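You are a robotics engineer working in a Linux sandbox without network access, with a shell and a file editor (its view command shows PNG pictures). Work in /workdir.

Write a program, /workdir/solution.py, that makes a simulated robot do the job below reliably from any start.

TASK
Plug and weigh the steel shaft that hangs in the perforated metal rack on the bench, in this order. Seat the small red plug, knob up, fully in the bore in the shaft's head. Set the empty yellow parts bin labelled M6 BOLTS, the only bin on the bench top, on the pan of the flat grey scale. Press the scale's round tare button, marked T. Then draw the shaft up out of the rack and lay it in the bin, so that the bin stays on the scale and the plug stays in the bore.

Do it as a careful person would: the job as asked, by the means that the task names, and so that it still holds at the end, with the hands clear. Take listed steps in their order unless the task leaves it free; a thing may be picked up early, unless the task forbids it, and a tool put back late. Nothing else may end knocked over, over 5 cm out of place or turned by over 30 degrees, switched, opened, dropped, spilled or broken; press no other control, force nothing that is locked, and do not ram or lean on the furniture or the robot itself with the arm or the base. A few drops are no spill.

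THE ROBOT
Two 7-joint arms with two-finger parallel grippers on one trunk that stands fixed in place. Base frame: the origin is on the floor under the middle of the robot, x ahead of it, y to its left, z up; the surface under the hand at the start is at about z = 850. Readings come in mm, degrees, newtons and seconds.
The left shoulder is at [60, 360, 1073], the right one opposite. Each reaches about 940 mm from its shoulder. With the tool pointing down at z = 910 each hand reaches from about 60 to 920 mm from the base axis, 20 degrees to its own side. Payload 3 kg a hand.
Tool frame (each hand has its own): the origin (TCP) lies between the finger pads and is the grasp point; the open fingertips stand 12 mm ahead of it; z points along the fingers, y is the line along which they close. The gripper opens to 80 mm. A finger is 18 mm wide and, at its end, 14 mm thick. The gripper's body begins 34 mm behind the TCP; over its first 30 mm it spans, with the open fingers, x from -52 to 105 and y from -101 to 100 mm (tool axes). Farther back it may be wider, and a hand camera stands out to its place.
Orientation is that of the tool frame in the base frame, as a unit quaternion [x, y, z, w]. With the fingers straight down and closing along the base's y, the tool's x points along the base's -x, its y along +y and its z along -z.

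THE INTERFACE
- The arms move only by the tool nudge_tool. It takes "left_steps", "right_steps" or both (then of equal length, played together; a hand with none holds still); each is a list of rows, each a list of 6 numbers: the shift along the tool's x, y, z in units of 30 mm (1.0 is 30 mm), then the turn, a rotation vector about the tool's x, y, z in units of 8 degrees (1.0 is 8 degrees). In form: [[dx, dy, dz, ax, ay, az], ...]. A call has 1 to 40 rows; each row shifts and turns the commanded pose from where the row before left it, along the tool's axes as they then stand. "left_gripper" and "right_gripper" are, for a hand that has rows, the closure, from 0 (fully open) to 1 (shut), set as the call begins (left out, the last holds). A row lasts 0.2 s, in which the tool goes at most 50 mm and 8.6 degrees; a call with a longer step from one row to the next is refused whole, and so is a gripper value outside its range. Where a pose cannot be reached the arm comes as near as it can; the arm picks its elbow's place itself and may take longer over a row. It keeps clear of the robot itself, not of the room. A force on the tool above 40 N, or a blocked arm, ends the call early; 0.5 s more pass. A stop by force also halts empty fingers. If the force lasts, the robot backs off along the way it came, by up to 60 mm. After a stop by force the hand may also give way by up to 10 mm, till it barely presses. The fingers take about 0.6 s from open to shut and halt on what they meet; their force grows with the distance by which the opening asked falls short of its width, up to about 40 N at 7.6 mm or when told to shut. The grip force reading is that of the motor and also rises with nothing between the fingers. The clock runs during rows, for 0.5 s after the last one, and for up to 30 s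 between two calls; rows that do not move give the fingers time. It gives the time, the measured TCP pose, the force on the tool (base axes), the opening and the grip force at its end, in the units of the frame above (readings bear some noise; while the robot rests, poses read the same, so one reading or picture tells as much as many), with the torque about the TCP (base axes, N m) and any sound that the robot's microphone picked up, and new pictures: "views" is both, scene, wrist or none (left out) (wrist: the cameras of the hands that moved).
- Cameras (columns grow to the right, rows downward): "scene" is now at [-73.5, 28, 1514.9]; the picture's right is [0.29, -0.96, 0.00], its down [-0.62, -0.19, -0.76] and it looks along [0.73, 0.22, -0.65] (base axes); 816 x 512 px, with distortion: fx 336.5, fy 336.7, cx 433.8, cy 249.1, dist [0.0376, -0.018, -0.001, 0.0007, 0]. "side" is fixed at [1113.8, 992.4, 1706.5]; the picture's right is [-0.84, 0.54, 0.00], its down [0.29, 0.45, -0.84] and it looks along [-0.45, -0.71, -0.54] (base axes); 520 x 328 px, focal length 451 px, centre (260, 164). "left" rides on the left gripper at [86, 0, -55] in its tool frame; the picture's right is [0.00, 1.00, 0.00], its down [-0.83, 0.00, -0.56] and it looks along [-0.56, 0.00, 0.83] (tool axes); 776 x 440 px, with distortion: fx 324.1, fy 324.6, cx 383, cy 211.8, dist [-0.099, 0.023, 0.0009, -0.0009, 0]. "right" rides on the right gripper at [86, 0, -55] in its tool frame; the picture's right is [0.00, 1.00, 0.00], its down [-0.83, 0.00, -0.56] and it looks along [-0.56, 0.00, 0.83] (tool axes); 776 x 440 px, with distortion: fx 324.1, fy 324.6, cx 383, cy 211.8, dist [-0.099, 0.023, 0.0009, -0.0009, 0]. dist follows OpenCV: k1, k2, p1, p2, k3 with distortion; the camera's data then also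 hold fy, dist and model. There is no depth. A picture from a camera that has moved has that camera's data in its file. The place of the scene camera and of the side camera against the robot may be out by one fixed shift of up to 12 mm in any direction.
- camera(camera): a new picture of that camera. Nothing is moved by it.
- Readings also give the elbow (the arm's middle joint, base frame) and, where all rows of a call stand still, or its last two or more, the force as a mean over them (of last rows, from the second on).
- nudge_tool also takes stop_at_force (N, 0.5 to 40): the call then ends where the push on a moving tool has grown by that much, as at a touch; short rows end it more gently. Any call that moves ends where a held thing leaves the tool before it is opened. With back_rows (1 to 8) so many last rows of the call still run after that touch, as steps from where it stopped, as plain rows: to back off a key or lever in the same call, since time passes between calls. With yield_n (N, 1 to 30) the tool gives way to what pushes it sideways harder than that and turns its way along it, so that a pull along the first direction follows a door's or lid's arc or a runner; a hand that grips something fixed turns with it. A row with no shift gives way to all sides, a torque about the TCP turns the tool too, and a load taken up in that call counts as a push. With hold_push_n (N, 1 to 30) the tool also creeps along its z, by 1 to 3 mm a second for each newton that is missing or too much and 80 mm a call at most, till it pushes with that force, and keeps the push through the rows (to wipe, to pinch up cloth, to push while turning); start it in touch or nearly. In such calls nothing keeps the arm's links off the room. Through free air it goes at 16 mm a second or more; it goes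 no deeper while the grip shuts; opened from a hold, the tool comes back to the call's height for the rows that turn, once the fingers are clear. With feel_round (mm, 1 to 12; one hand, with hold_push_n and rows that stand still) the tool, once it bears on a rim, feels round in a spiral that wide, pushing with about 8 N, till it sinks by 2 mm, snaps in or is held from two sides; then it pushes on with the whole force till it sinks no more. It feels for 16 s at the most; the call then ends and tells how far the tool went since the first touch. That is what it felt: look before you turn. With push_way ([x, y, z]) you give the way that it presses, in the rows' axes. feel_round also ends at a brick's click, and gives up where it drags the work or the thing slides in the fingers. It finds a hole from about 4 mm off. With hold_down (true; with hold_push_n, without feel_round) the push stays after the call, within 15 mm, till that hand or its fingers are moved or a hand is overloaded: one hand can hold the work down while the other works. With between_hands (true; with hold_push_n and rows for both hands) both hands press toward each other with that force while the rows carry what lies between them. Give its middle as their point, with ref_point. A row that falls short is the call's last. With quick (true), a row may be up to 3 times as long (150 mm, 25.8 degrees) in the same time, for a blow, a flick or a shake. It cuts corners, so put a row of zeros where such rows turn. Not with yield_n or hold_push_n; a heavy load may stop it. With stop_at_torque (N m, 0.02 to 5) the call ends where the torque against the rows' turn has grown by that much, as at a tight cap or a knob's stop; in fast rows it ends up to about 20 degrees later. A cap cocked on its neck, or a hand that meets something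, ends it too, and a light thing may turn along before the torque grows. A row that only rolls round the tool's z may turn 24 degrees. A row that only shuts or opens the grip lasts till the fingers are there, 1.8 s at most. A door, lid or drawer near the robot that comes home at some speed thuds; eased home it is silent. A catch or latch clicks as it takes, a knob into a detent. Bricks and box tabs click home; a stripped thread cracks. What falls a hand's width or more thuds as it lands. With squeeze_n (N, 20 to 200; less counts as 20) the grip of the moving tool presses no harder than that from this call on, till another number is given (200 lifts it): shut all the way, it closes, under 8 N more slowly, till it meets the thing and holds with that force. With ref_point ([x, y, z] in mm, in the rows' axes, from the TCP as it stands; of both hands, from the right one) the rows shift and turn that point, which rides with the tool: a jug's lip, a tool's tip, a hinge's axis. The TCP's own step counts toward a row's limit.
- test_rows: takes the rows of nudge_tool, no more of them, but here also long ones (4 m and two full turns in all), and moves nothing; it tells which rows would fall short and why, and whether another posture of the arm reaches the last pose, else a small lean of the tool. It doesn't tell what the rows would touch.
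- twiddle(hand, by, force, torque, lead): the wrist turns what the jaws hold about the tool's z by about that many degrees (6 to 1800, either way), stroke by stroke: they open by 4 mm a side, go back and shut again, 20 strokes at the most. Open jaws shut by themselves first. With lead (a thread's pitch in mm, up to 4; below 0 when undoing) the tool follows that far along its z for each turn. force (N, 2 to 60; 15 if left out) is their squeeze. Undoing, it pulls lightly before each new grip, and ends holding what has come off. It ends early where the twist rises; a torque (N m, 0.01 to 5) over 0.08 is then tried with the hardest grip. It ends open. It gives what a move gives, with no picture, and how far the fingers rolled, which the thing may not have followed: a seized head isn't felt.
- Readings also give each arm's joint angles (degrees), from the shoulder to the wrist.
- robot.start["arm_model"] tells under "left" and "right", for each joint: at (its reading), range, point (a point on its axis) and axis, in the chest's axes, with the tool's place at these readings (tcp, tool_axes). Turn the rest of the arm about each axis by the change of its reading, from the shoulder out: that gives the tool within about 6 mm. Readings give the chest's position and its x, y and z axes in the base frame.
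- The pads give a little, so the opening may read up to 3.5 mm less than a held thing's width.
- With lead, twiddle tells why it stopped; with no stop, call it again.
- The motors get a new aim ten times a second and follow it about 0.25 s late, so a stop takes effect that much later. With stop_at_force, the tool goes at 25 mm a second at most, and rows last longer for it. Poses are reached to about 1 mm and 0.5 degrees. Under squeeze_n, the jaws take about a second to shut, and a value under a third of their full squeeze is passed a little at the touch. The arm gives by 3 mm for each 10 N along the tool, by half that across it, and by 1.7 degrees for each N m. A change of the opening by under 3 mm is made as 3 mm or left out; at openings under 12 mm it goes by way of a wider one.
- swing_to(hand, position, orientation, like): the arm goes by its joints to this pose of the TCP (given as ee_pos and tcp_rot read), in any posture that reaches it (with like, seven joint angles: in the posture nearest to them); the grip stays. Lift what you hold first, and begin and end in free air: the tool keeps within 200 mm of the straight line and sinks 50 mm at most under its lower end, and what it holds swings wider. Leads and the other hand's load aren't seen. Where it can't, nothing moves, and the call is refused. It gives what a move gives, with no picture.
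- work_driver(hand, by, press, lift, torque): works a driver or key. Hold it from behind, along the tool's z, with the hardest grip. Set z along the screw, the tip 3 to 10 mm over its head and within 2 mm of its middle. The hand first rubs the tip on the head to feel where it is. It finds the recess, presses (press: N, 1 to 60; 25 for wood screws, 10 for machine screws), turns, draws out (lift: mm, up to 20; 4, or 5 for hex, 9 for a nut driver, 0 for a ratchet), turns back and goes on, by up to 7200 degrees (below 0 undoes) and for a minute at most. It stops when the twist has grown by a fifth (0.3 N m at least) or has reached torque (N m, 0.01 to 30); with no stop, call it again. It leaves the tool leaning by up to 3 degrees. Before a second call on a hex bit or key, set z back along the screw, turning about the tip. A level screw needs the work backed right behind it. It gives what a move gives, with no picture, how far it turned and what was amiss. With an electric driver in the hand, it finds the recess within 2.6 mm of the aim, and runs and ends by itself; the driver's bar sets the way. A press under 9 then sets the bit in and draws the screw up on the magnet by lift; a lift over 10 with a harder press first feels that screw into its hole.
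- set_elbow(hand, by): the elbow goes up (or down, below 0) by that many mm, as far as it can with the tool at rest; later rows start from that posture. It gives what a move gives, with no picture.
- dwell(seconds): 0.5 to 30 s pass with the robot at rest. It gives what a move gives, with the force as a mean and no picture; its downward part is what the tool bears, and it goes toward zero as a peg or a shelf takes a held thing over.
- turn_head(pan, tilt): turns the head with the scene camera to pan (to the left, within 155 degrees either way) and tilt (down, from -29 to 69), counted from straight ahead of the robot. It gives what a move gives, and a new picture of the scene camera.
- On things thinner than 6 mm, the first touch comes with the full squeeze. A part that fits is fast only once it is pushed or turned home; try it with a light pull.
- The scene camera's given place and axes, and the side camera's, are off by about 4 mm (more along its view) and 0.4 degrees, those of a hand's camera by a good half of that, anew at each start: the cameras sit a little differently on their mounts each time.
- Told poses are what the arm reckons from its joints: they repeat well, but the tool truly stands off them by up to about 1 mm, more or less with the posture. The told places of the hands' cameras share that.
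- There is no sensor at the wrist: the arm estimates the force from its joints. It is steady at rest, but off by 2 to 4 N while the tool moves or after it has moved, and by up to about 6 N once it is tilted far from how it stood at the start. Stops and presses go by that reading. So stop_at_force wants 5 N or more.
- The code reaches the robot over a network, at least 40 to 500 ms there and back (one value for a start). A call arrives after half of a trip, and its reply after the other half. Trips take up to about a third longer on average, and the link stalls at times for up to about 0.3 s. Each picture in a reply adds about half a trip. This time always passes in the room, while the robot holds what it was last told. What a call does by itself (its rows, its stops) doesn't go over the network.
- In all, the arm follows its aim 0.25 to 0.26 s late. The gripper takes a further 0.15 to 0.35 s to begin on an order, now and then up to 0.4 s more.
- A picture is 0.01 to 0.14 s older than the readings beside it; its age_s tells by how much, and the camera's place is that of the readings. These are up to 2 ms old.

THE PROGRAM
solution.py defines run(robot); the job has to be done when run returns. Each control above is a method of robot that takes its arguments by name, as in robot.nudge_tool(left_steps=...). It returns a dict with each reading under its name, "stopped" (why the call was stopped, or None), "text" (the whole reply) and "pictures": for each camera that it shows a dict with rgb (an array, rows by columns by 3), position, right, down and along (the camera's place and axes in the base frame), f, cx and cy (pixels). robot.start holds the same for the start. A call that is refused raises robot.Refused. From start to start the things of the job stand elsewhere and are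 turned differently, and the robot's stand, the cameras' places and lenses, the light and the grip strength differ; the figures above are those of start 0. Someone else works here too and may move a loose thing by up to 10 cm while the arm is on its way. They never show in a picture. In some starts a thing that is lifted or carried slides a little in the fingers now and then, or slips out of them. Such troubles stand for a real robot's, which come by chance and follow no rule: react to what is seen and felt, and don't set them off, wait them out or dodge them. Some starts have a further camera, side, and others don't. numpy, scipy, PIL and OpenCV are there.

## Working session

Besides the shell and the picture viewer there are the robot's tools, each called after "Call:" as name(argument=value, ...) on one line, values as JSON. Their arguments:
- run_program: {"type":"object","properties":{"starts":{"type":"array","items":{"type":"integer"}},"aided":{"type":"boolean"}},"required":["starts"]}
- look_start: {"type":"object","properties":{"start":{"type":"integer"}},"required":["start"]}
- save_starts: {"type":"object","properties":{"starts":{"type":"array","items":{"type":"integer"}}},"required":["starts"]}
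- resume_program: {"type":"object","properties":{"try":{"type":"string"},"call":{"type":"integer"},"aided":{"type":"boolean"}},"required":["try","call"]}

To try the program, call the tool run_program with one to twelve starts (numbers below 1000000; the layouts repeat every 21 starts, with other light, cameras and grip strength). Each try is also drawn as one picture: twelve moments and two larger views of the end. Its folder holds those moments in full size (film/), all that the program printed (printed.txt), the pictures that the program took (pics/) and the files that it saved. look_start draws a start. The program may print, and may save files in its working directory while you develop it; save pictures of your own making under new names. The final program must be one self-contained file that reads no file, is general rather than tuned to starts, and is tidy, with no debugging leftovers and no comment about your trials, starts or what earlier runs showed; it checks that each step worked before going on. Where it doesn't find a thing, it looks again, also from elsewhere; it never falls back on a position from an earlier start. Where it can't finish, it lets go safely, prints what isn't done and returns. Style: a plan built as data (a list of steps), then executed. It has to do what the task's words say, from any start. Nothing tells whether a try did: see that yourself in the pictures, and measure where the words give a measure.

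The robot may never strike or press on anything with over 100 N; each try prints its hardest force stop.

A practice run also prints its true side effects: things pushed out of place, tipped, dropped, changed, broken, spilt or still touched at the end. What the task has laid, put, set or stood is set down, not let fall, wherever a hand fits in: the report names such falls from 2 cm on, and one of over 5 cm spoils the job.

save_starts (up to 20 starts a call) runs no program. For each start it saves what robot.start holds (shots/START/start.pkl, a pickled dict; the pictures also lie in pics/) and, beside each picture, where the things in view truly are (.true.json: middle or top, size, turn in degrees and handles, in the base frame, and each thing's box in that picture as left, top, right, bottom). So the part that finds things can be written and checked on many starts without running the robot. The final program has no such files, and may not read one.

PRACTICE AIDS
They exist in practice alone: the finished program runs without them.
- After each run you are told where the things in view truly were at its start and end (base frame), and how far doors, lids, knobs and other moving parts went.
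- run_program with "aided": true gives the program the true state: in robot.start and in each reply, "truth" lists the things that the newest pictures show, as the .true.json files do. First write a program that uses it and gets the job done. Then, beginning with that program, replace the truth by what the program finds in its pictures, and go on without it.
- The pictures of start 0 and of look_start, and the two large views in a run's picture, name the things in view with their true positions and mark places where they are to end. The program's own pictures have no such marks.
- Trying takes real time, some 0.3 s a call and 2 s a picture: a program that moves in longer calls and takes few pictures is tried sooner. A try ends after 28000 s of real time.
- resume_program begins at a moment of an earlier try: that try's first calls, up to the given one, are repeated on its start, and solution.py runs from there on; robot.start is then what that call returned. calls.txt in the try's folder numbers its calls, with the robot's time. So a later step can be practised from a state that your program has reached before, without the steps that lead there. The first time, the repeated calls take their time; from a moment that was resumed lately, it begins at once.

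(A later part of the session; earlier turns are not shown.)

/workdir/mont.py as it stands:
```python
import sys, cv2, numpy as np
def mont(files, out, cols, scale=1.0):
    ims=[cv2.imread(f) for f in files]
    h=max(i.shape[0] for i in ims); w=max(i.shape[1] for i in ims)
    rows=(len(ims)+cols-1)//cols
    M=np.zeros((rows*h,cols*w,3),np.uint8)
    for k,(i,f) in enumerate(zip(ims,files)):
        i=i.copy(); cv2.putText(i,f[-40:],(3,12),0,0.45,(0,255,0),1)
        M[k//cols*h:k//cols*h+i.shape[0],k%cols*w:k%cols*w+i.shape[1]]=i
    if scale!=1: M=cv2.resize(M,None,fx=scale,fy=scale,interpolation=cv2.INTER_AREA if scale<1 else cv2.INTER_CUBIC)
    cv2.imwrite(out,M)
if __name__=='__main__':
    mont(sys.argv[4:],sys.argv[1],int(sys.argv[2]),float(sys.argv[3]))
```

View /workdir/v/a.png

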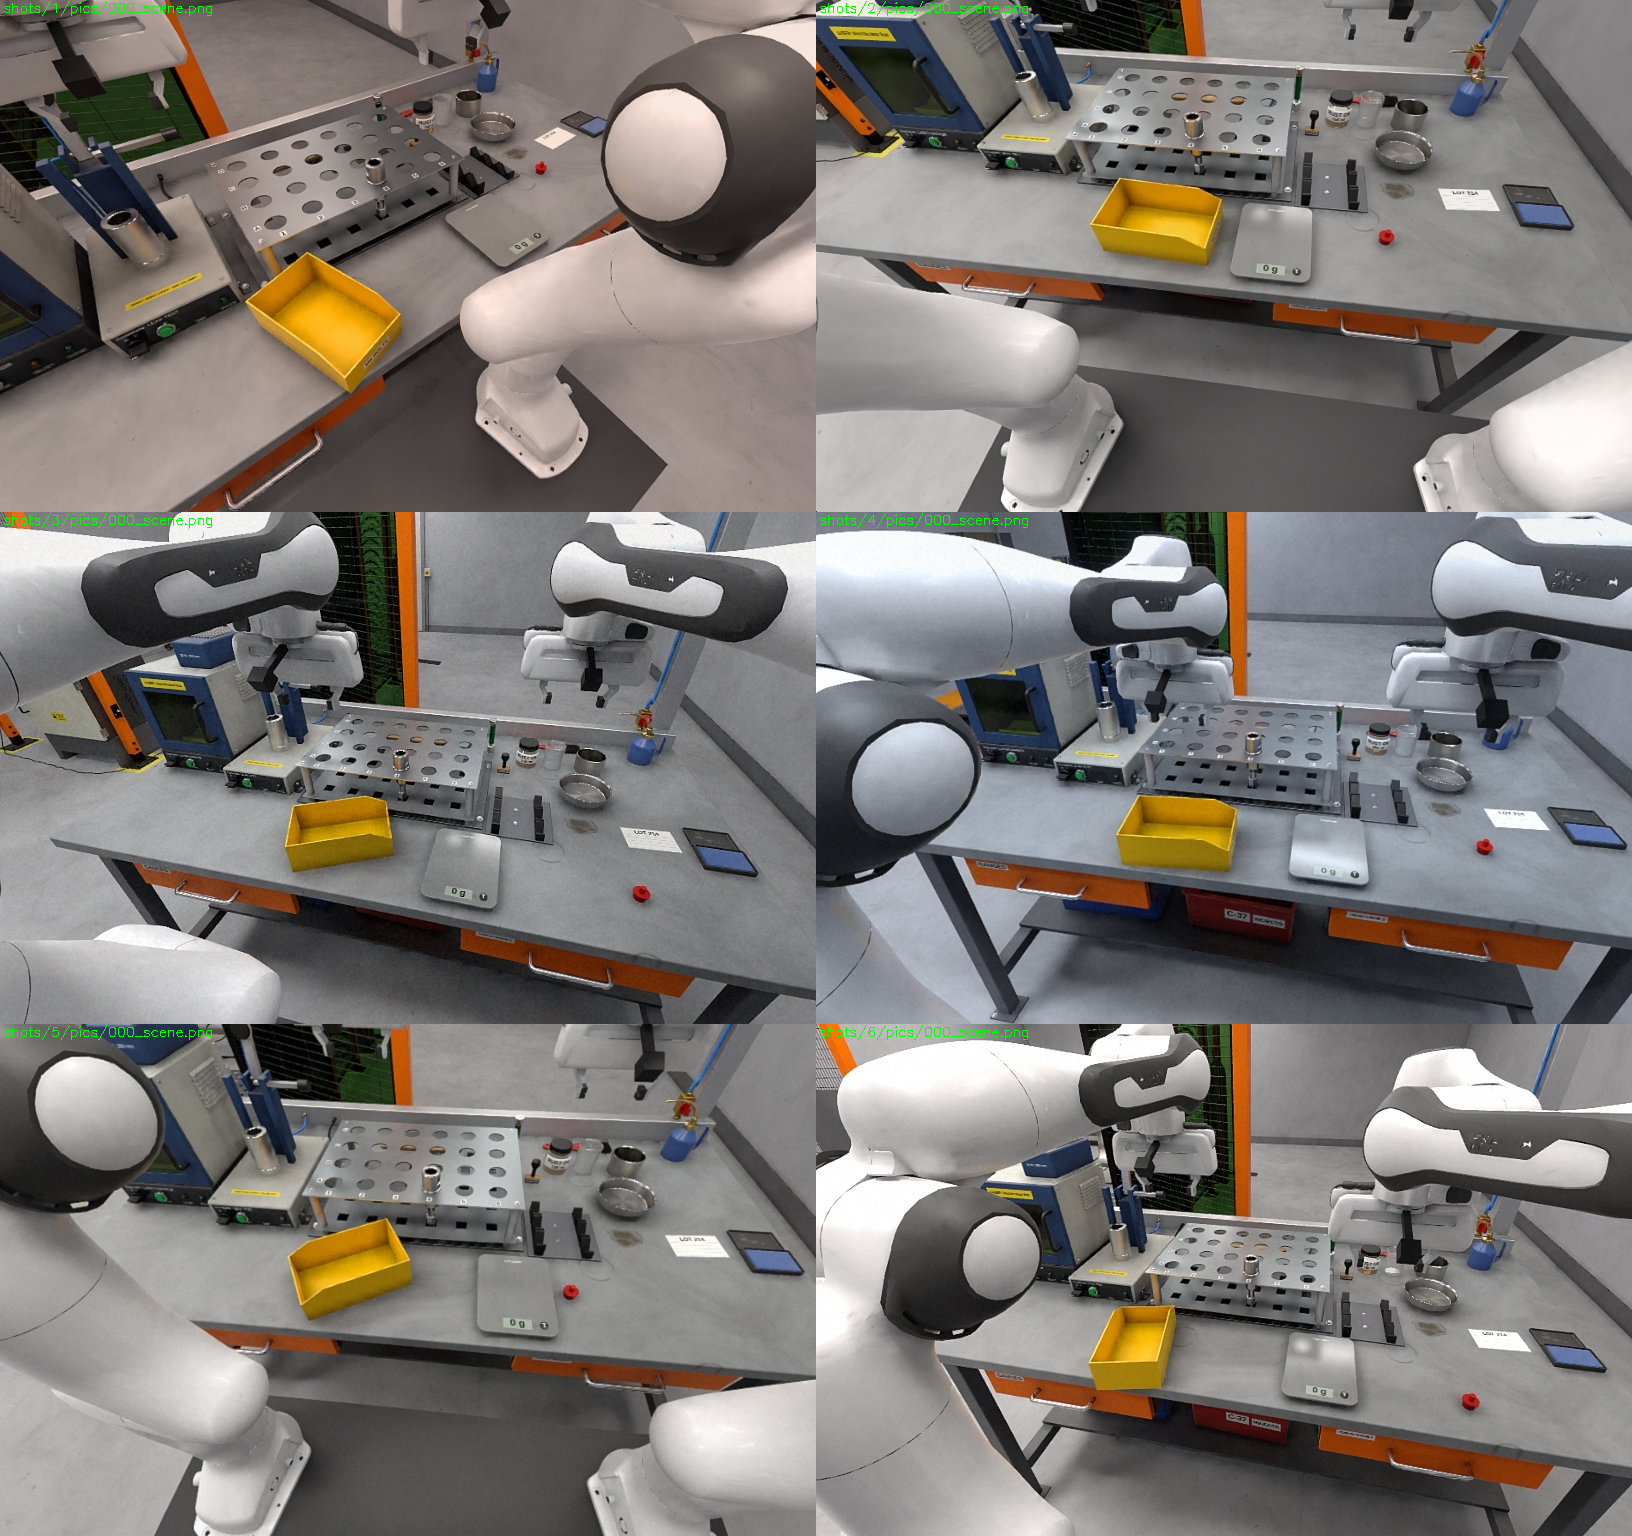

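View /workdir/v/b.png

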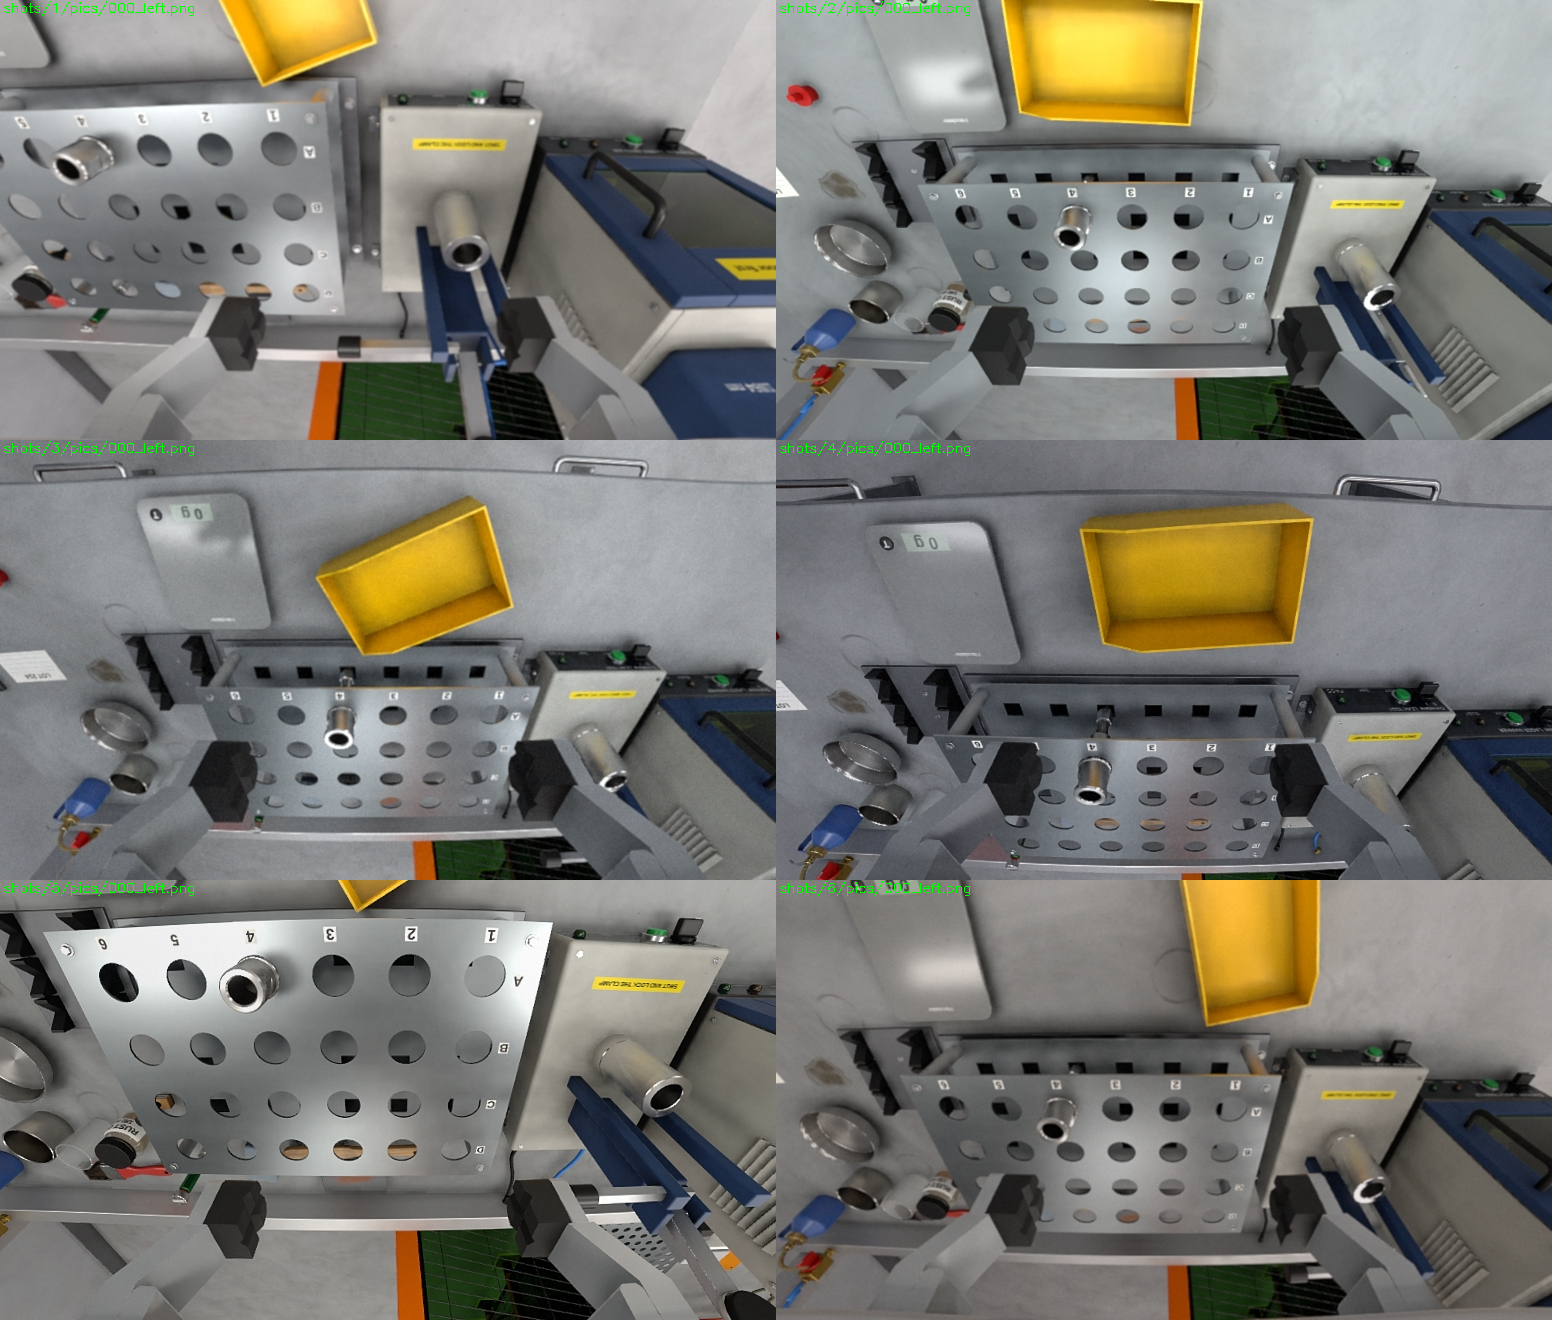

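```bash
cd /workdir; mkdir -p dev; cat > dev/base.py <<'E'
import math
import numpy as np
import cv2
from scipy.spatial.transform import Rotation as Rot

DOWN = np.array([[-1.,0,0],[0,1,0],[0,0,-1]])
def rot(axis, deg):
    a=np.asarray(axis,float); return Rot.from_rotvec(a/np.linalg.norm(a)*math.radians(deg)).as_matrix()
X,Y,Z=np.eye(3)
CAM_AT=np.array([86.,0,-55]); CAM_ALONG=np.array([-0.561,0,0.828])
class B:
    def __init__(s, robot):
        s.r=robot; s.last=robot.start; s.truth={}
        s.take(robot.start)
    def take(s,r):
        s.last={**s.last,**r}
        for t in (r.get('truth') or []):
            if isinstance(t,dict): s.truth[t['name']]=t
        return r
    def pose(s,h):
        return np.array(s.last[h+'_ee_pos'],float), Rot.from_quat(s.last[h+'_tcp_rot']).as_matrix()
    def rows(s,p0,R0,way,step=45,turn=8):
        out=[]
        for p1,R1 in way:
            p1=np.asarray(p1,float)
            w=Rot.from_matrix(R0.T@R1).as_rotvec()
            n=max(1,math.ceil(np.linalg.norm(p1-p0)/step),math.ceil(math.degrees(np.linalg.norm(w))/turn))
            for i in range(n):
                Ri=R0@Rot.from_rotvec(w*i/n).as_matrix()
                out.append([*(Ri.T@(p1-p0)/n/30),*(np.degrees(w)/n/8)])
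            p0,R0=p1,R1
        return [[float(v) for v in r] for r in out]
    def go(s,h,*way,step=45,turn=8,grip=None,show=True,**kw):
        p,R=s.pose(h)
        rows=s.rows(p,R,way,step,turn)
        while rows:
            a={h+'_steps':rows[:40]}; rows=rows[40:]
            if grip is not None: a[h+'_gripper']=grip
            k=dict(kw)
            if rows: k.pop('views',None)
            r=s.take(s.r.nudge_tool(**a,**k))
            if r['stopped']: break
        p,R=s.pose(h)
        if show: print(h,'t=%.1f'%r['clock'],'at',p,'err',np.round(p-way[-1][0],1),'ang %.1f'%math.degrees(Rot.from_matrix(R.T@way[-1][1]).magnitude()),'F',r[h+'_force'],'M',r[h+'_moment'],'gap',r[h+'_finger_gap'],'gf',r[h+'_grasp_force'],'J',r[h+'_joint angles'],'stop',r['stopped'])
        return r
    def hold(s,h,n=4,grip=None,**kw):
        a={h+'_steps':[[0]*6]*n}
        if grip is not None: a[h+'_gripper']=grip
        r=s.take(s.r.nudge_tool(**a,**kw))
        print(h,'hold t=%.1f'%r['clock'],'at',r[h+'_ee_pos'],'F',r[h+'_force'],'M',r[h+'_moment'],'gap',r[h+'_finger_gap'],'gf',r[h+'_grasp_force'],'stop',r['stopped'])
        return r
    def view(s,h,target,R,dist,**kw):
        p=np.asarray(target,float)-R@(CAM_AT+CAM_ALONG*dist)
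        return s.go(h,(p,R),views='wrist',**kw)
E
cat > dev/e1.py <<'E'
def run(robot):
    b=B(robot)
    print(type(robot.start['truth']), robot.start['truth'])
    plug=np.array([637,-281,867.]); sh=np.array([800,182,1038.]); binc=np.array([603,329,893.]); sc=np.array([605,-30,868.])
    r=b.view('right',plug,DOWN,140); print(r['text']); print({k:type(v) for k,v in r.items()})
    b.view('right',plug,rot(Y,20)@DOWN,130)
    b.view('right',plug,rot(Y,34)@DOWN,140)
    b.view('right',plug+[0,0,10],rot(Y,-10)@DOWN,150)
    b.go('right',(np.array([560,-200,1050.]),DOWN))
    b.view('right',sc,rot(Y,34)@DOWN,260)
    b.view('right',[519,-85,869],rot(Y,10)@DOWN,150)
    b.go('right',(np.array([560,-300,1150.]),DOWN))
    b.view('left',binc,rot(Y,34)@DOWN,300)
    b.view('left',binc,DOWN,300)
    b.go('left',(np.array([700,250,1150.]),DOWN))
    b.view('left',sh,DOWN,140)
    b.view('left',sh,rot(Y,34)@DOWN,150)
    b.go('left',(np.array([700,182,1150.]),DOWN))
    b.view('left',sh-[0,0,60],rot(Y,-35)@DOWN,220)
    r=robot.turn_head(pan=10,tilt=35); print(r['text'])
    r=robot.camera(camera='side'); print(r['text'], r.keys())
    r=robot.test_rows(left_steps=[[0,0,30,0,0,0]]); print(r)
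E
cat dev/base.py dev/e1.py > solution.py
```

```text
(no output)
```

Call:
run_program(starts=[0], aided=true)

```text
start 0: the program ran to its end; ended at 36 s after 18 calls; force stops 0; side effects: none; picture: runs/003_start0/film.png
truly, at the start (base frame, mm): red bore plug middle [637.0, -281.0, 867.0], turned -26.0 degrees; shaft bore at A4 top [800.0, 182.0, 999.0], turned -90.0 degrees; yellow parts bin middle [603.0, 329.0, 893.0], turned 172.0 degrees; kitchen scale pan top [623.0, -30.0, 868.0], turned -90.0 degrees; kitchen scale tare button middle [519.0, -85.0, 869.0], slid to -0.0 (shut 0.0, open 2.0); steel shaft middle [800.0, 182.0, 948.0], turned -16.0 degrees; kitchen scale middle [605.0, -30.0, 859.0], turned -90.0 degrees
truly, at the end (base frame, mm): red bore plug middle [637.0, -281.0, 867.0], turned -26.0 degrees; shaft bore at A4 top [800.0, 182.0, 999.0], turned -90.0 degrees; yellow parts bin middle [603.0, 329.0, 893.0], turned 172.0 degrees; kitchen scale pan top [623.0, -30.0, 868.0], turned -90.0 degrees; kitchen scale tare button middle [519.0, -85.0, 869.0], slid to -0.0 (shut 0.0, open 2.0); steel shaft middle [800.0, 182.0, 948.0], turned -16.0 degrees; kitchen scale middle [605.0, -30.0, 859.0], turned -90.0 degrees; right bench drawer middle [632.0, -280.0, 740.0], slid to 0.0 (shut 0.0, open 340.0); route card middle [810.0, -500.0, 850.0], turned -86.0 degrees
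truly, parts that move: kitchen scale tare button slides from 0 (shut) to 2 (open) mm: -0 at the start, -0 to -0 on the way, -0 at the end; right bench drawer slides from 0 (shut) to 340 (open) mm: 0 at the start, 0 to 0 on the way, 0 at the end; clamp wedge bolt slides from 0 (shut) to 72 (open) mm: 0 at the start, 0 to 0 on the way, 0 at the end; leak tester start button slides from 0 (shut) to 4 (open) mm: -0 at the start, -0 to -0 on the way, -0 at the end
 gap 79.9 gf 0.0 J [13.5, 8.7, 1.5, 120.9, -28.6, 18.5, 39.5] stop None
clock: 34.4
left_ee_pos: [696.2, 182.4, 1060.3]
left_tcp_rot: [-0.001, 0.954, 0.0, 0.299]
left_force: [0.6, 0.3, 1.4]
left_moment: [0.06, 0.08, 0.17]
left_finger_gap: 79.9
left_grasp_force: 0.0
left_joint angles: [13.4, 8.7, 1.5, 120.9, -28.2, 18.5, 39.2]
left_elbow: [185.2, 327.9, 1373.0]
right_ee_pos: [560.2, -301.3, 1149.6]
right_tcp_rot: [-0.002, 1.0, 0.003, 0.002]
right_force: [0.9, 1.2, 0.2]
right_moment: [-0.09, 0.12, -0.14]
right_finger_gap: 79.9
right_grasp_force: 0.1
right_joint angles: [1.8, -10.4, 4.5, 118.7, 1.1, 71.5, 5.7]
right_elbow: [84.1, -352.9, 1399.1]
chest position: [0.1, -0.0, 1073.3]
chest axes: [[1.0, 0.0, 0.0], [0.0, 1.0, 0.0], [0.0, 0.0, 1.0]]
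head pan, tilt: [10.0, 35.0]
taken dict_keys(['stopped', 'text', 'taken', 'truth', 'pictures'])
{'stopped': None, 'text': 'left hand would fall short: row 1 (row 1: the arm is stretched; short by 511.0 mm and 0.0 degrees; no clear posture reaches the last pose from here)', 'left hand would fall short': 'row 1 (row 1: the arm is stretched; short by 511.0 mm and 0.0 degrees; no clear posture reaches the last pose from here)', 'truth': [{'name': 'red bore plug', 'centre': [637.0, -281.0, 867.0], 'size': [34.0, 34.0, 34.0], 'yaw': -26.0, 'tilt': 0, 'foot_top_z': [850.0, 884.0]}, {'name': 'shaft bore at A4', 'top': [800.0, 182.0, 999.0], 'size': [28.0, 28.0], 'yaw': -90.0}, {'name': 'yellow parts bin', 'centre': [603.0, 329.0, 893.0], 'size': [150.0, 243.0, 87.0], 'yaw': 172.0, 'tilt': 0, 'foot_top_z': [850.0, 937.0]}, {'name': 'kitchen scale pan', 'top': [623.0, -30.0, 868.0], 'size': [146.0, 140.0], 'yaw': -90.0}, {'name': 'kitchen scale tare button', 'centre': [519.0, -85.0, 869.0], 'handles': [[519.0, -85.0, 871.0]], 'moves': 'slides', 'axis': [0.0, 0.0, -1.0], 'now': -0.0, 'shut_open': [0.0, 2.0]}, {'name': 'steel shaft', 'centre': [800.0, 182.0, 948.0], 'size': [47.0, 47.0, 180.0], 'yaw': -16.0, 'tilt': 0, 'foot_top_z': [858.0, 1038.0]}, {'name': 'kitchen scale', 'centre': [605.0, -30.0, 859.0], 'size': [170.0, 220.0, 18.0], 'yaw': -90.0, 'tilt': 0, 'foot_top_z': [850.0, 868.0]}, {'name': 'right bench drawer', 'centre': [632.0, -280.0, 740.0], 'handles': [[454.0, -280.0, 750.0]], 'moves': 'slides', 'axis': [-1.0, 0.0, 0.0], 'now': 0.0, 'shut_open': [0.0, 340.0]}, {'name': 'route card', 'centre': [810.0, -500.0, 850.0], 'size': [127.0, 76.0, 0.0], 'yaw': -86.0, 'tilt': 0, 'foot_top_z': [850.0, 850.0]}], 'pictures': {}}
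```

```bash
cd /workdir; ls runs/003_start0 runs/003_start0/*/; head -c 6000 runs/003_start0/printed.txt | cut -c1-420; cat runs/003_start0/calls.txt | cut -c1-200
```

```text
runs/003_start0:
calls.txt
film
film.png
pics
printed.txt
solution.py

runs/003_start0/film/:
00_0s.png
01_6s.png
02_6s.png
03_13s.png
04_19s.png
05_19s.png
06_25s.png
07_25s.png
08_31s.png
09_34s.png
10_34s.png
11_36s.png

runs/003_start0/pics/:
000_left.json
000_left.png
000_right.json
000_right.png
000_scene.json
000_scene.png
000_side.json
000_side.png
001_right.json
001_right.png
002_right.json
002_right.png
003_right.json
003_right.png
005_right.json
005_right.png
007_right.json
007_right.png
009_right.json
009_right.png
012_left.json
012_left.png
013_left.json
013_left.png
016_left.json
016_left.png
017_left.json
017_left.png
020_left.json
020_left.png
021_scene.json
021_scene.png
022_side.json
022_side.png
<class 'list'> [{'name': 'red bore plug', 'centre': [637.0, -281.0, 867.0], 'size': [34.0, 34.0, 34.0], 'yaw': -26.0, 'tilt': 0, 'foot_top_z': [850.0, 884.0]}, {'name': 'shaft bore at A4', 'top': [800.0, 182.0, 999.0], 'size': [28.0, 28.0], 'yaw': -90.0}, {'name': 'yellow parts bin', 'centre': [603.0, 329.0, 893.0], 'size': [150.0, 243.0, 87.0], 'yaw': 172.0, 'tilt': 0, 'foot_top_z': [850.0, 937.0]}, {'name': 'kitche
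right t=2.4 at [ 644.3 -281.   928.9] err [-0.2  0.   1. ] ang 0.2 F [0.5, 0.1, 1.2] M [-0.03, 0.18, -0.21] gap 79.9 gf 0.1 J [5.3, 17.3, 2.5, 118.0, -1.0, 44.7, 8.3] stop None
clock: 2.4
left_ee_pos: [469.0, 316.5, 1260.3]
left_tcp_rot: [0.001, 1.0, 0.0, 0.001]
left_force: [-0.5, 0.1, 0.4]
left_moment: [0.0, -0.06, 0.03]
left_finger_gap: 79.9
left_grasp_force: 0.0
left_joint angles: [2.1, -25.7, 3.1, 117.0, 1.3, 88.6, 4.7]
left_elbow: [-3.1, 358.1, 1393.0]
right_ee_pos: [644.3, -281.0, 928.9]
right_tcp_rot: [0.0, 1.0, 0.001, 0.001]
right_force: [0.5, 0.1, 1.2]
right_moment: [-0.03, 0.18, -0.21]
right_finger_gap: 79.9
right_grasp_force: 0.1
right_joint angles: [5.3, 17.3, 2.5, 118.0, -1.0, 44.7, 8.3]
right_elbow: [231.8, -340.8, 1350.0]
right joints allow a turn about the tool's z of: [120.0, -250.0]
chest position: [-0.3, 0.0, 1073.0]
chest axes: [[1.0, 0.0, 0.0003], [0.0, 1.0, -0.0001], [-0.0003, 0.0001, 1.0]]
head pan, tilt: [17.2, 40.5]
{'stopped': <class 'NoneType'>, 'text': <class 'str'>, 'clock': <class 'float'>, 'left_ee_pos': <class 'list'>, 'left_tcp_rot': <class 'list'>, 'left_force': <class 'list'>, 'left_moment': <class 'list'>, 'left_finger_gap': <class 'float'>, 'left_grasp_force': <class 'float'>, 'left_joint angles': <class 'list'>, 'left_elbow': <class 'list'>, 'right_ee_pos': <class 'list'>, 'right_tcp_rot': <class 'list'>, 'right_for
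right t=4.2 at [ 667.8 -281.1  911.4] err [ 0.5 -0.1 -0.6] ang 0.2 F [-1.3, 2.5, -0.4] M [-0.2, -0.1, 0.11] gap 79.9 gf 0.1 J [4.4, 32.9, 2.8, 93.0, 0.8, 74.1, 6.6] stop None
right t=5.9 at [ 677.  -280.5  912.4] err [-0.3  0.5 -0.9] ang 0.2 F [-1.5, 1.1, -1.7] M [-0.05, -0.04, -0.01] gap 79.9 gf 0.1 J [4.2, 45.7, 3.0, 71.4, 1.6, 96.6, 6.5] stop None
right t=8.2 at [ 626.1 -281.7  946.5] err [-0.7 -0.7  1. ] ang 0.4 F [0.8, 0.8, 0.0] M [-0.11, 0.13, -0.25] gap 79.9 gf 0.0 J [6.1, 9.8, 2.0, 129.2, -3.1, 31.3, 10.8] stop None
right t=10.1 at [ 561.1 -200.1 1050.3] err [ 1.1 -0.1  0.3] ang 0.3 F [0.0, 1.4, -1.5] M [-0.13, 0.04, 0.11] gap 79.9 gf 0.1 J [11.0, -2.5, 6.7, 124.8, 0.2, 57.5, 17.5] stop None
right t=12.9 at [ 643.2  -30.5 1033.6] err [-1.8 -0.5 -0.8] ang 0.2 F [-2.3, 1.4, -1.7] M [-0.07, 0.06, 0.06] gap 79.9 gf 0.1 J [21.0, 63.2, 12.5, 24.0, 6.0, 123.5, 31.9] stop None
right t=16.3 at [534.4 -82.4 936.6] err [ 1.6  2.6 -0.2] ang 0.3 F [-1.6, -1.6, -1.2] M [0.21, -0.14, -0.07] gap 79.9 gf 0.1 J [13.9, 15.1, 15.6, 118.8, 1.2, 55.7, 28.7] stop None
right t=18.9 at [ 559.7 -302.4 1149.5] err [-0.3 -2.4 -0.5] ang 0.4 F [1.0, -0.9, 1.6] M [0.04, -0.02, -0.22] gap 79.9 gf 0.1 J [1.8, -10.4, 4.4, 118.8, 1.2, 71.4, 5.6] stop None
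left t=21.1 at [ 642.1  330.  1101.5] err [-0.8  1.   2.1] ang 0.2 F [-0.3, 1.2, 3.0] M [-0.11, -0.12, 0.04] gap 79.9 gf 0.1 J [1.0, 31.2, 1.9, 67.9, 0.8, 115.0, 3.4] stop None
left t=23.2 at [ 521.5  329.8 1083.7] err [ 0.8  0.8 -2.7] ang 0.1 F [1.4, 1.0, 0.2] M [-0.18, 0.23, 0.07] gap 79.9 gf 0.1 J [1.3, -15.3, 2.3, 133.4, 0.7, 61.8, 3.1] stop None
left t=25.4 at [ 699.4  249.6 1151. ] err [-0.6 -0.4  1. ] ang 0.3 F [-0.6, 1.3, -0.4] M [-0.09, -0.1, -0.03] gap 79.9 gf 0.0 J [4.9, 16.6, 5.8, 84.7, -1.7, 78.9, 10.7] stop None
left t=27.5 at [ 807.6  181.6 1098.5] err [ 0.1 -0.4 -0.4] ang 0.2 F [0.1, 1.1, 0.6] M [-0.08, -0.12, 0.13] gap 79.9 gf 0.0 J [11.5, 54.4, 5.6, 30.8, -4.5, 94.9, 14.3] stop None
left t=28.9 at [ 807.9  181.8 1098.9] err [-32.3  -0.2   4.6] ang 34.1 F [0.4, 0.9, 0.3] M [-0.03, -0.06, 0.12] gap 79.9 gf 0.1 J [11.6, 54.7, 5.6, 30.0, -4.5, 95.2, 14.3] stop None
left t=30.8 at [ 699.6  181.8 1150.1] err [-0.4 -0.2  0.1] ang 0.3 F [0.9, 1.3, 1.0] M [-0.11, 0.0, 0.04] gap 79.9 gf 0.1 J [9.7, 19.4, 7.3, 81.0, -2.4, 79.5, 17.0] stop None
left t=32.7 at [ 696.1  182.1 1060.3] err [-0.3  0.1 -0.4] ang 0.1 F [0.0, 0.2, 1.2] M [0.06, -0.01, 0.18] gap 79.9 gf 0.0 J [13.5, 8.7, 1.5, 120.9, -28.6, 18.5, 39.5] stop None
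clock: 34.4
left_ee_pos: [696.2, 182.4, 1060.3]
left_tcp_rot: [-0.001, 0.954, 0.0, 0.299]
left_force: [0.6, 0.3, 1.4]
left_moment: [0.06, 0.08, 0.17]
left_finger_gap: 79.9
left_grasp_force: 0.0
left_joint angles: [13.4, 8.7, 1.5, 120.9, -28.2, 18.5, 39.2]
left_elbow: [185.2, 327.9, 1373.0]
right_ee_pos: [560.2, -301.3, 1149.6]
right_tcp_rot: [-0.002, 1.0, 0.003, 0.002]
right_force: [0.9, 1.2, 0.2]
right_moment: [-0.09, 0.12, -0.14]
right_finger_gap: 79.9
right_grasp_force: 0.1
right_joint angles: [1.8, -10.4, 4.5, 118.7, 1.1, 71.5, 5.7]
right_elbow: [84.1, -352.9, 1399.1]
chest position: [0.1, -0.0, 1073.3]
chest axes: [[1.0, 0.0, 0.0], [0.0, 1.0, 0.0], [0.0, 0.0, 1.0]]
head pan, tilt: [10.0, 35.0]
taken dict_keys(['stopped'
1 2.4 s nudge_tool
2 4.2 s nudge_tool
3 5.9 s nudge_tool
4 8.2 s nudge_tool
5 10.1 s nudge_tool
6 12.9 s nudge_tool
7 16.3 s nudge_tool
8 18.9 s nudge_tool
9 21.1 s nudge_tool
10 23.2 s nudge_tool
11 25.4 s nudge_tool
12 27.5 s nudge_tool
13 28.9 s nudge_tool
14 30.8 s nudge_tool
15 32.7 s nudge_tool
16 34.4 s turn_head
17 35.2 s camera
18 35.8 s test_rows
```

View /workdir/runs/003_start0/film.png

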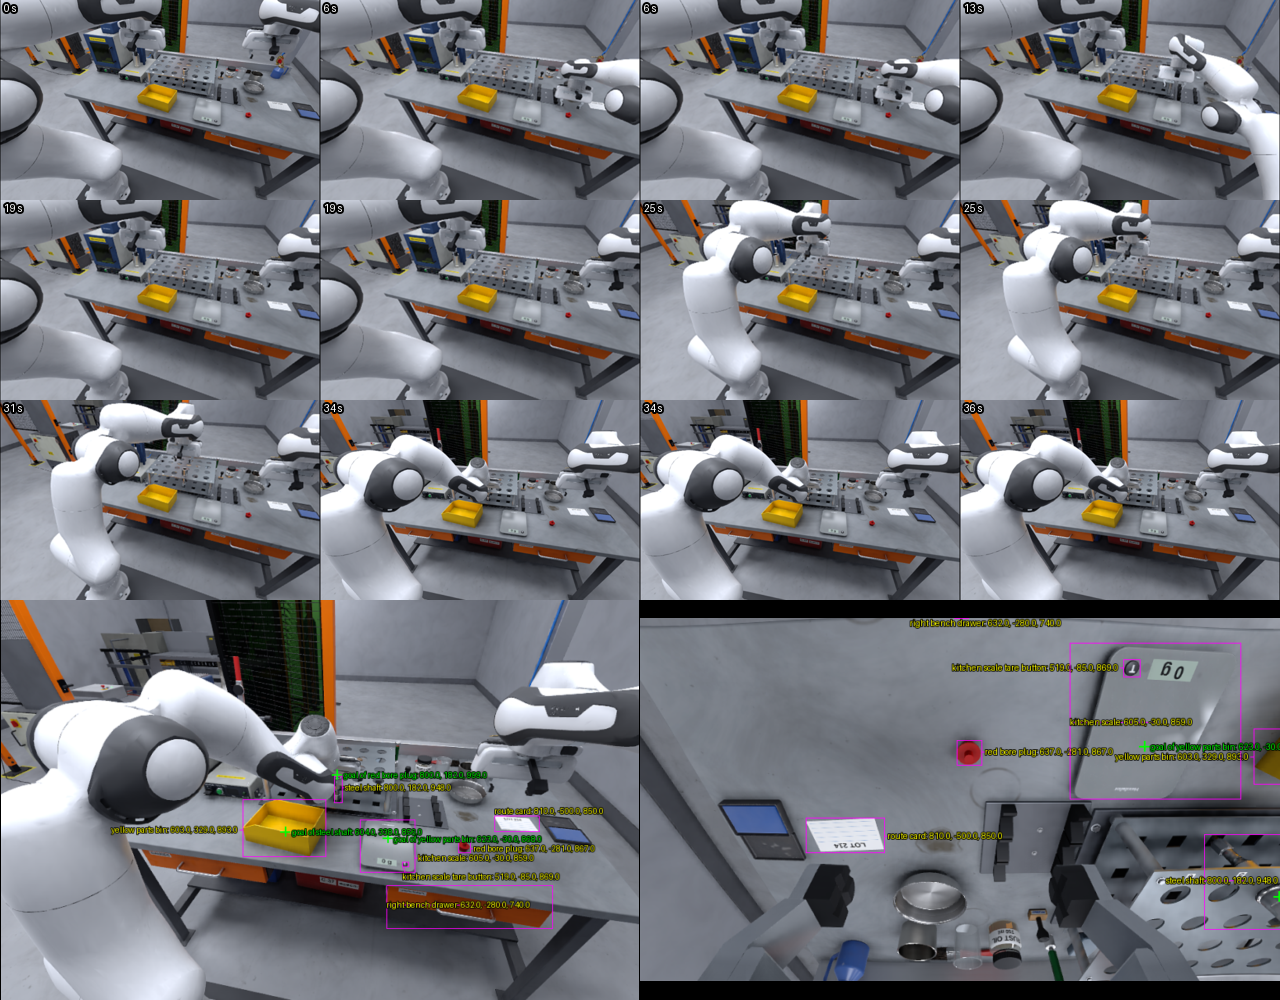

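```bash
cd /workdir; P=runs/003_start0/pics; python3 mont.py v/a.png 2 1 $P/00{1,2,3,5,7,9}_right.png; python3 mont.py v/b.png 2 1 $P/0{12,13,16,17,20}_left.png $P/022_side.png
```

```text
(no output)
```

View /workdir/v/a.png

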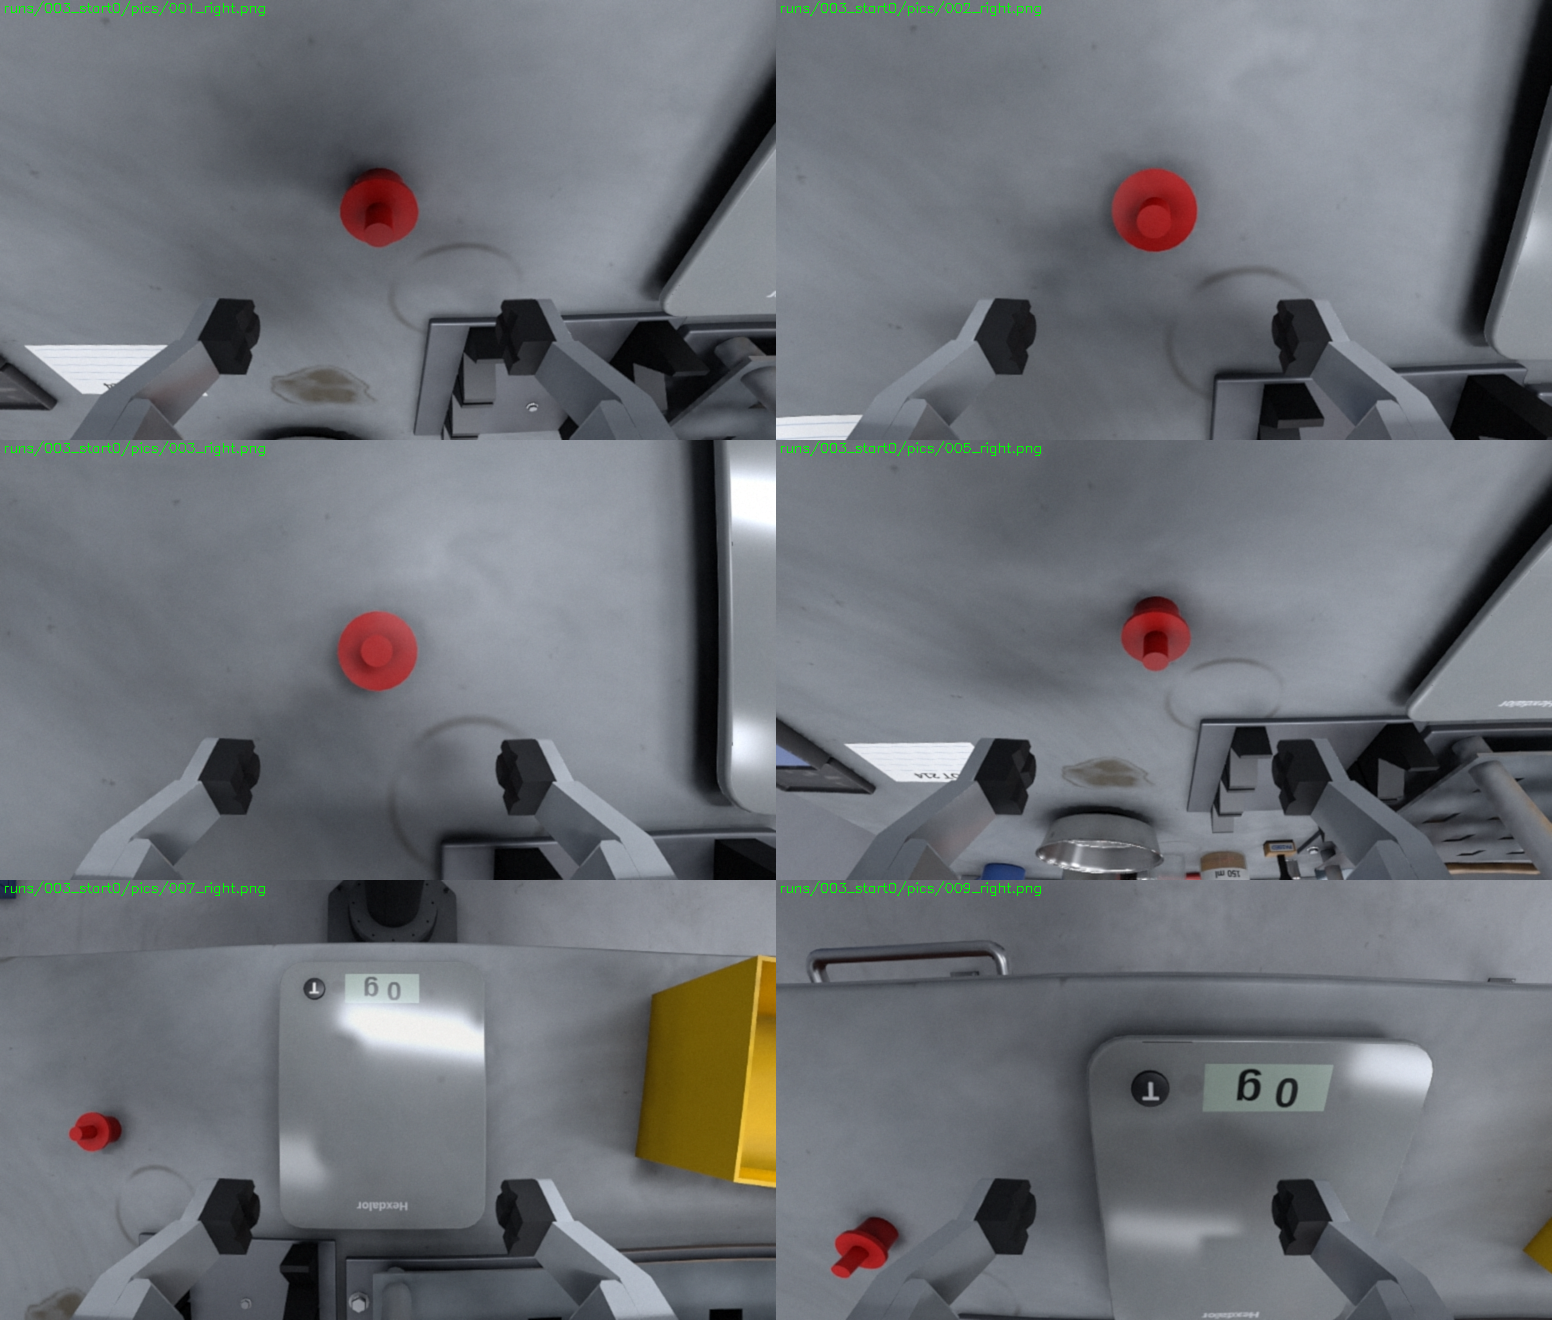

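View /workdir/v/b.png

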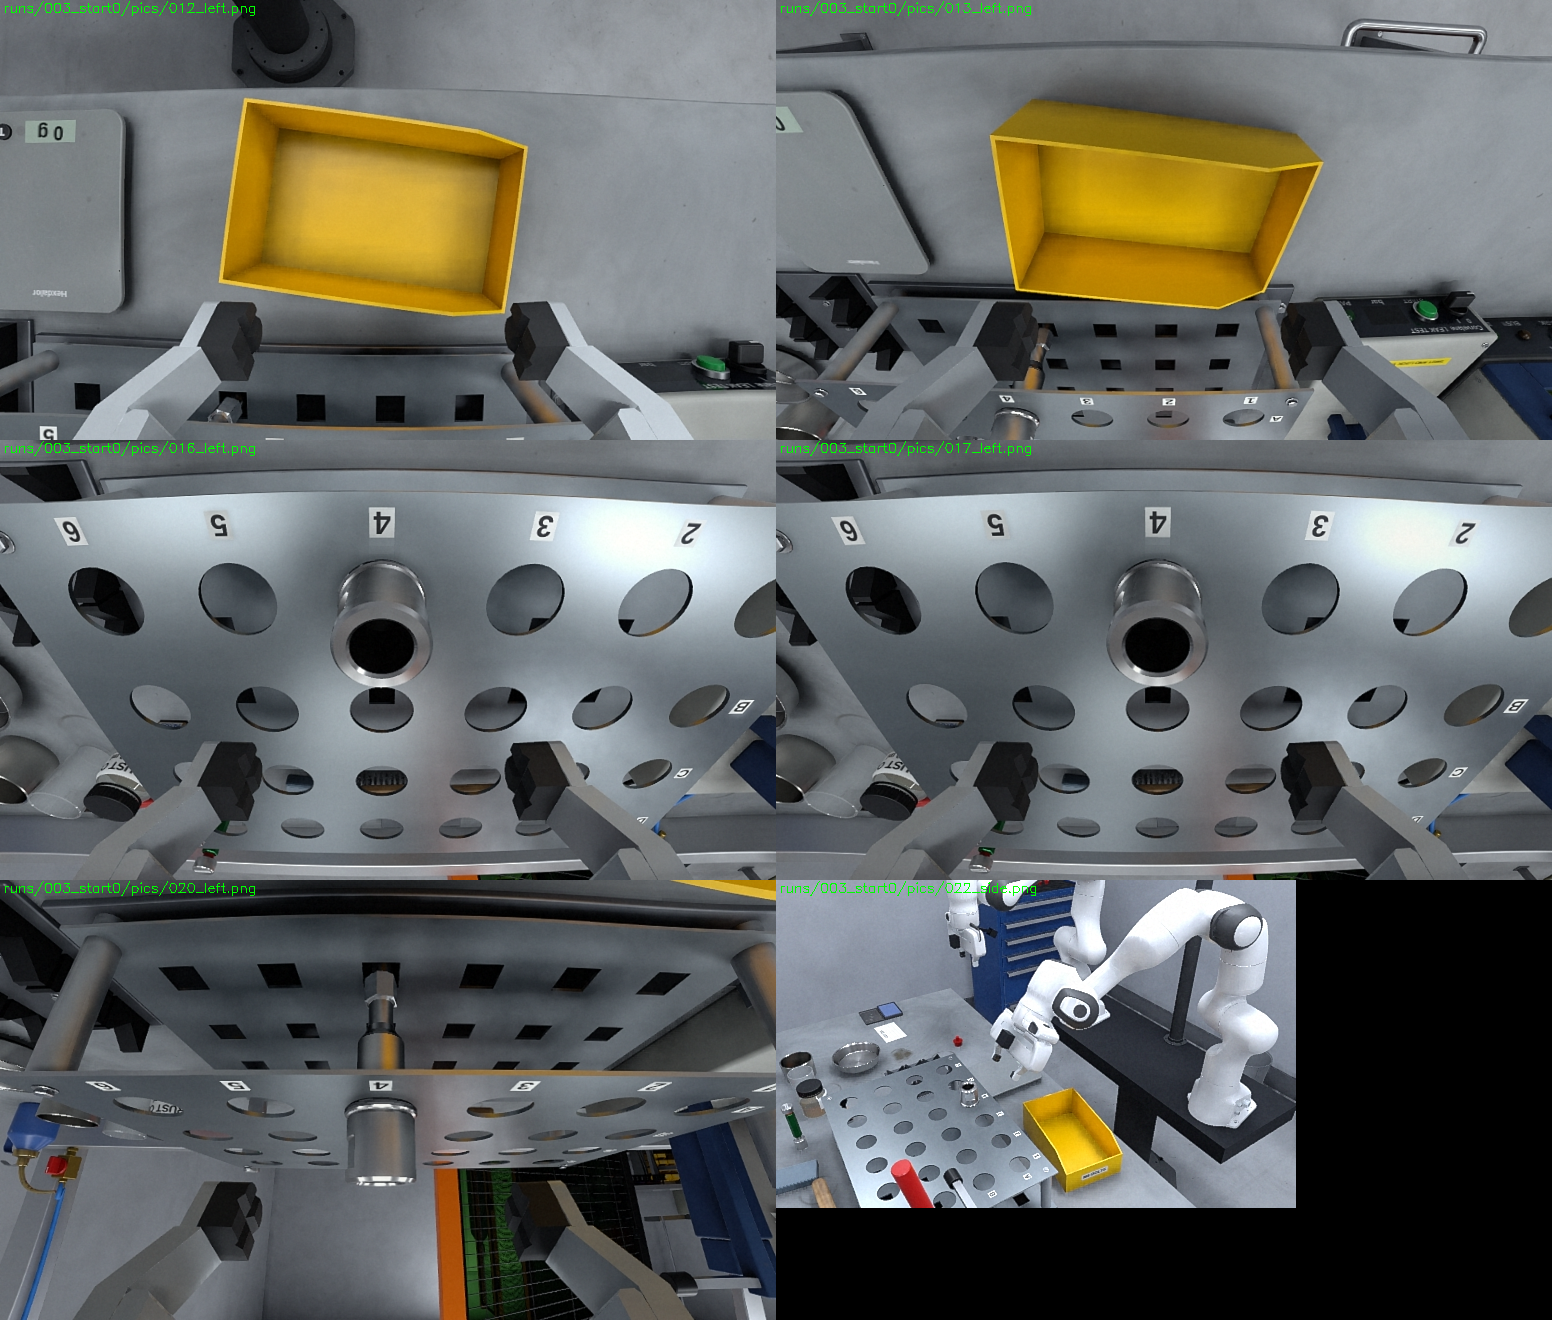

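```bash
cd /workdir; cat > cam.py <<'E'
import json, numpy as np, cv2
class Cam:
    def __init__(s,f):
        d=json.load(open(f+'.json')); s.d=d
        s.img=cv2.imread(f+'.png')
        s.p=np.array(d['position']); R=np.array([d['right'],d['down'],d['along']]); u,_,vt=np.linalg.svd(R); s.R=u@vt
        s.K=np.array([[d['f'],0,d['cx']],[0,d.get('fy',d['f']),d['cy']],[0,0,1]]); s.D=np.array(d.get('dist',[0]*5),float)
    def proj(s,P):
        P=np.asarray(P,float).reshape(-1,3); q=(P-s.p)@s.R.T
        return cv2.projectPoints(q,np.zeros(3),np.zeros(3),s.K,s.D)[0].reshape(-1,2)
    def ray(s,uv):
        n=cv2.undistortPointsIter(np.asarray(uv,float).reshape(-1,1,2),s.K,s.D,None,None,(3,30,1e-9)).reshape(-1,2)
        return np.c_[n,np.ones(len(n))]@s.R
    def plane(s,uv,z,ax=2):
        r=s.ray(uv); return s.p+r*((z-s.p[ax])/r[:,ax])[:,None]
    def rect(s,o,u,v,w,h,res):
        a,b=np.meshgrid(np.arange(0,w,res),np.arange(0,h,res))
        P=np.asarray(o,float)+a[...,None]*np.asarray(u,float)+b[...,None]*np.asarray(v,float)
        m=s.proj(P).reshape(*a.shape,2).astype(np.float32)
        return cv2.remap(s.img,m[...,0],m[...,1],cv2.INTER_CUBIC)
def tri(rays):
    A=np.zeros((3,3));b=np.zeros(3)
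    for p,d in rays:
        d=d/np.linalg.norm(d); M=np.eye(3)-np.outer(d,d); A+=M; b+=M@p
    return np.linalg.solve(A,b)
def crop(f,x0,y0,x1,y1,k):
    im=cv2.imread(f)[y0:y1,x0:x1]; im=cv2.resize(im,None,fx=k,fy=k,interpolation=cv2.INTER_CUBIC)
    for x in range((x0+9)//10*10,x1,10):
        cv2.line(im,(int((x-x0+.5)*k),0),(int((x-x0+.5)*k),5),(0,255,0)); 
        if x%20==0: cv2.putText(im,str(x),(int((x-x0)*k)-10,16),0,.35,(0,255,0))
    for y in range((y0+9)//10*10,y1,10):
        cv2.line(im,(0,int((y-y0+.5)*k)),(5,int((y-y0+.5)*k)),(0,255,0)); cv2.putText(im,str(y),(7,int((y-y0+.5)*k)+4),0,.35,(0,255,0))
    return im
E
python3 - <<'E'
from cam import *
P='runs/003_start0/pics/'
a=crop(P+'020_left.png',310,60,450,330,4)
b=crop(P+'016_left.png',310,100,450,370,4)
c=crop(P+'005_right.png',330,145,430,255,5)
d=crop(P+'001_right.png',330,155,430,261,5)
cd=np.vstack([c,d])
cv2.imwrite('v/a.png',np.hstack([a,b,cd]))
E
```

```text
(no output)
```

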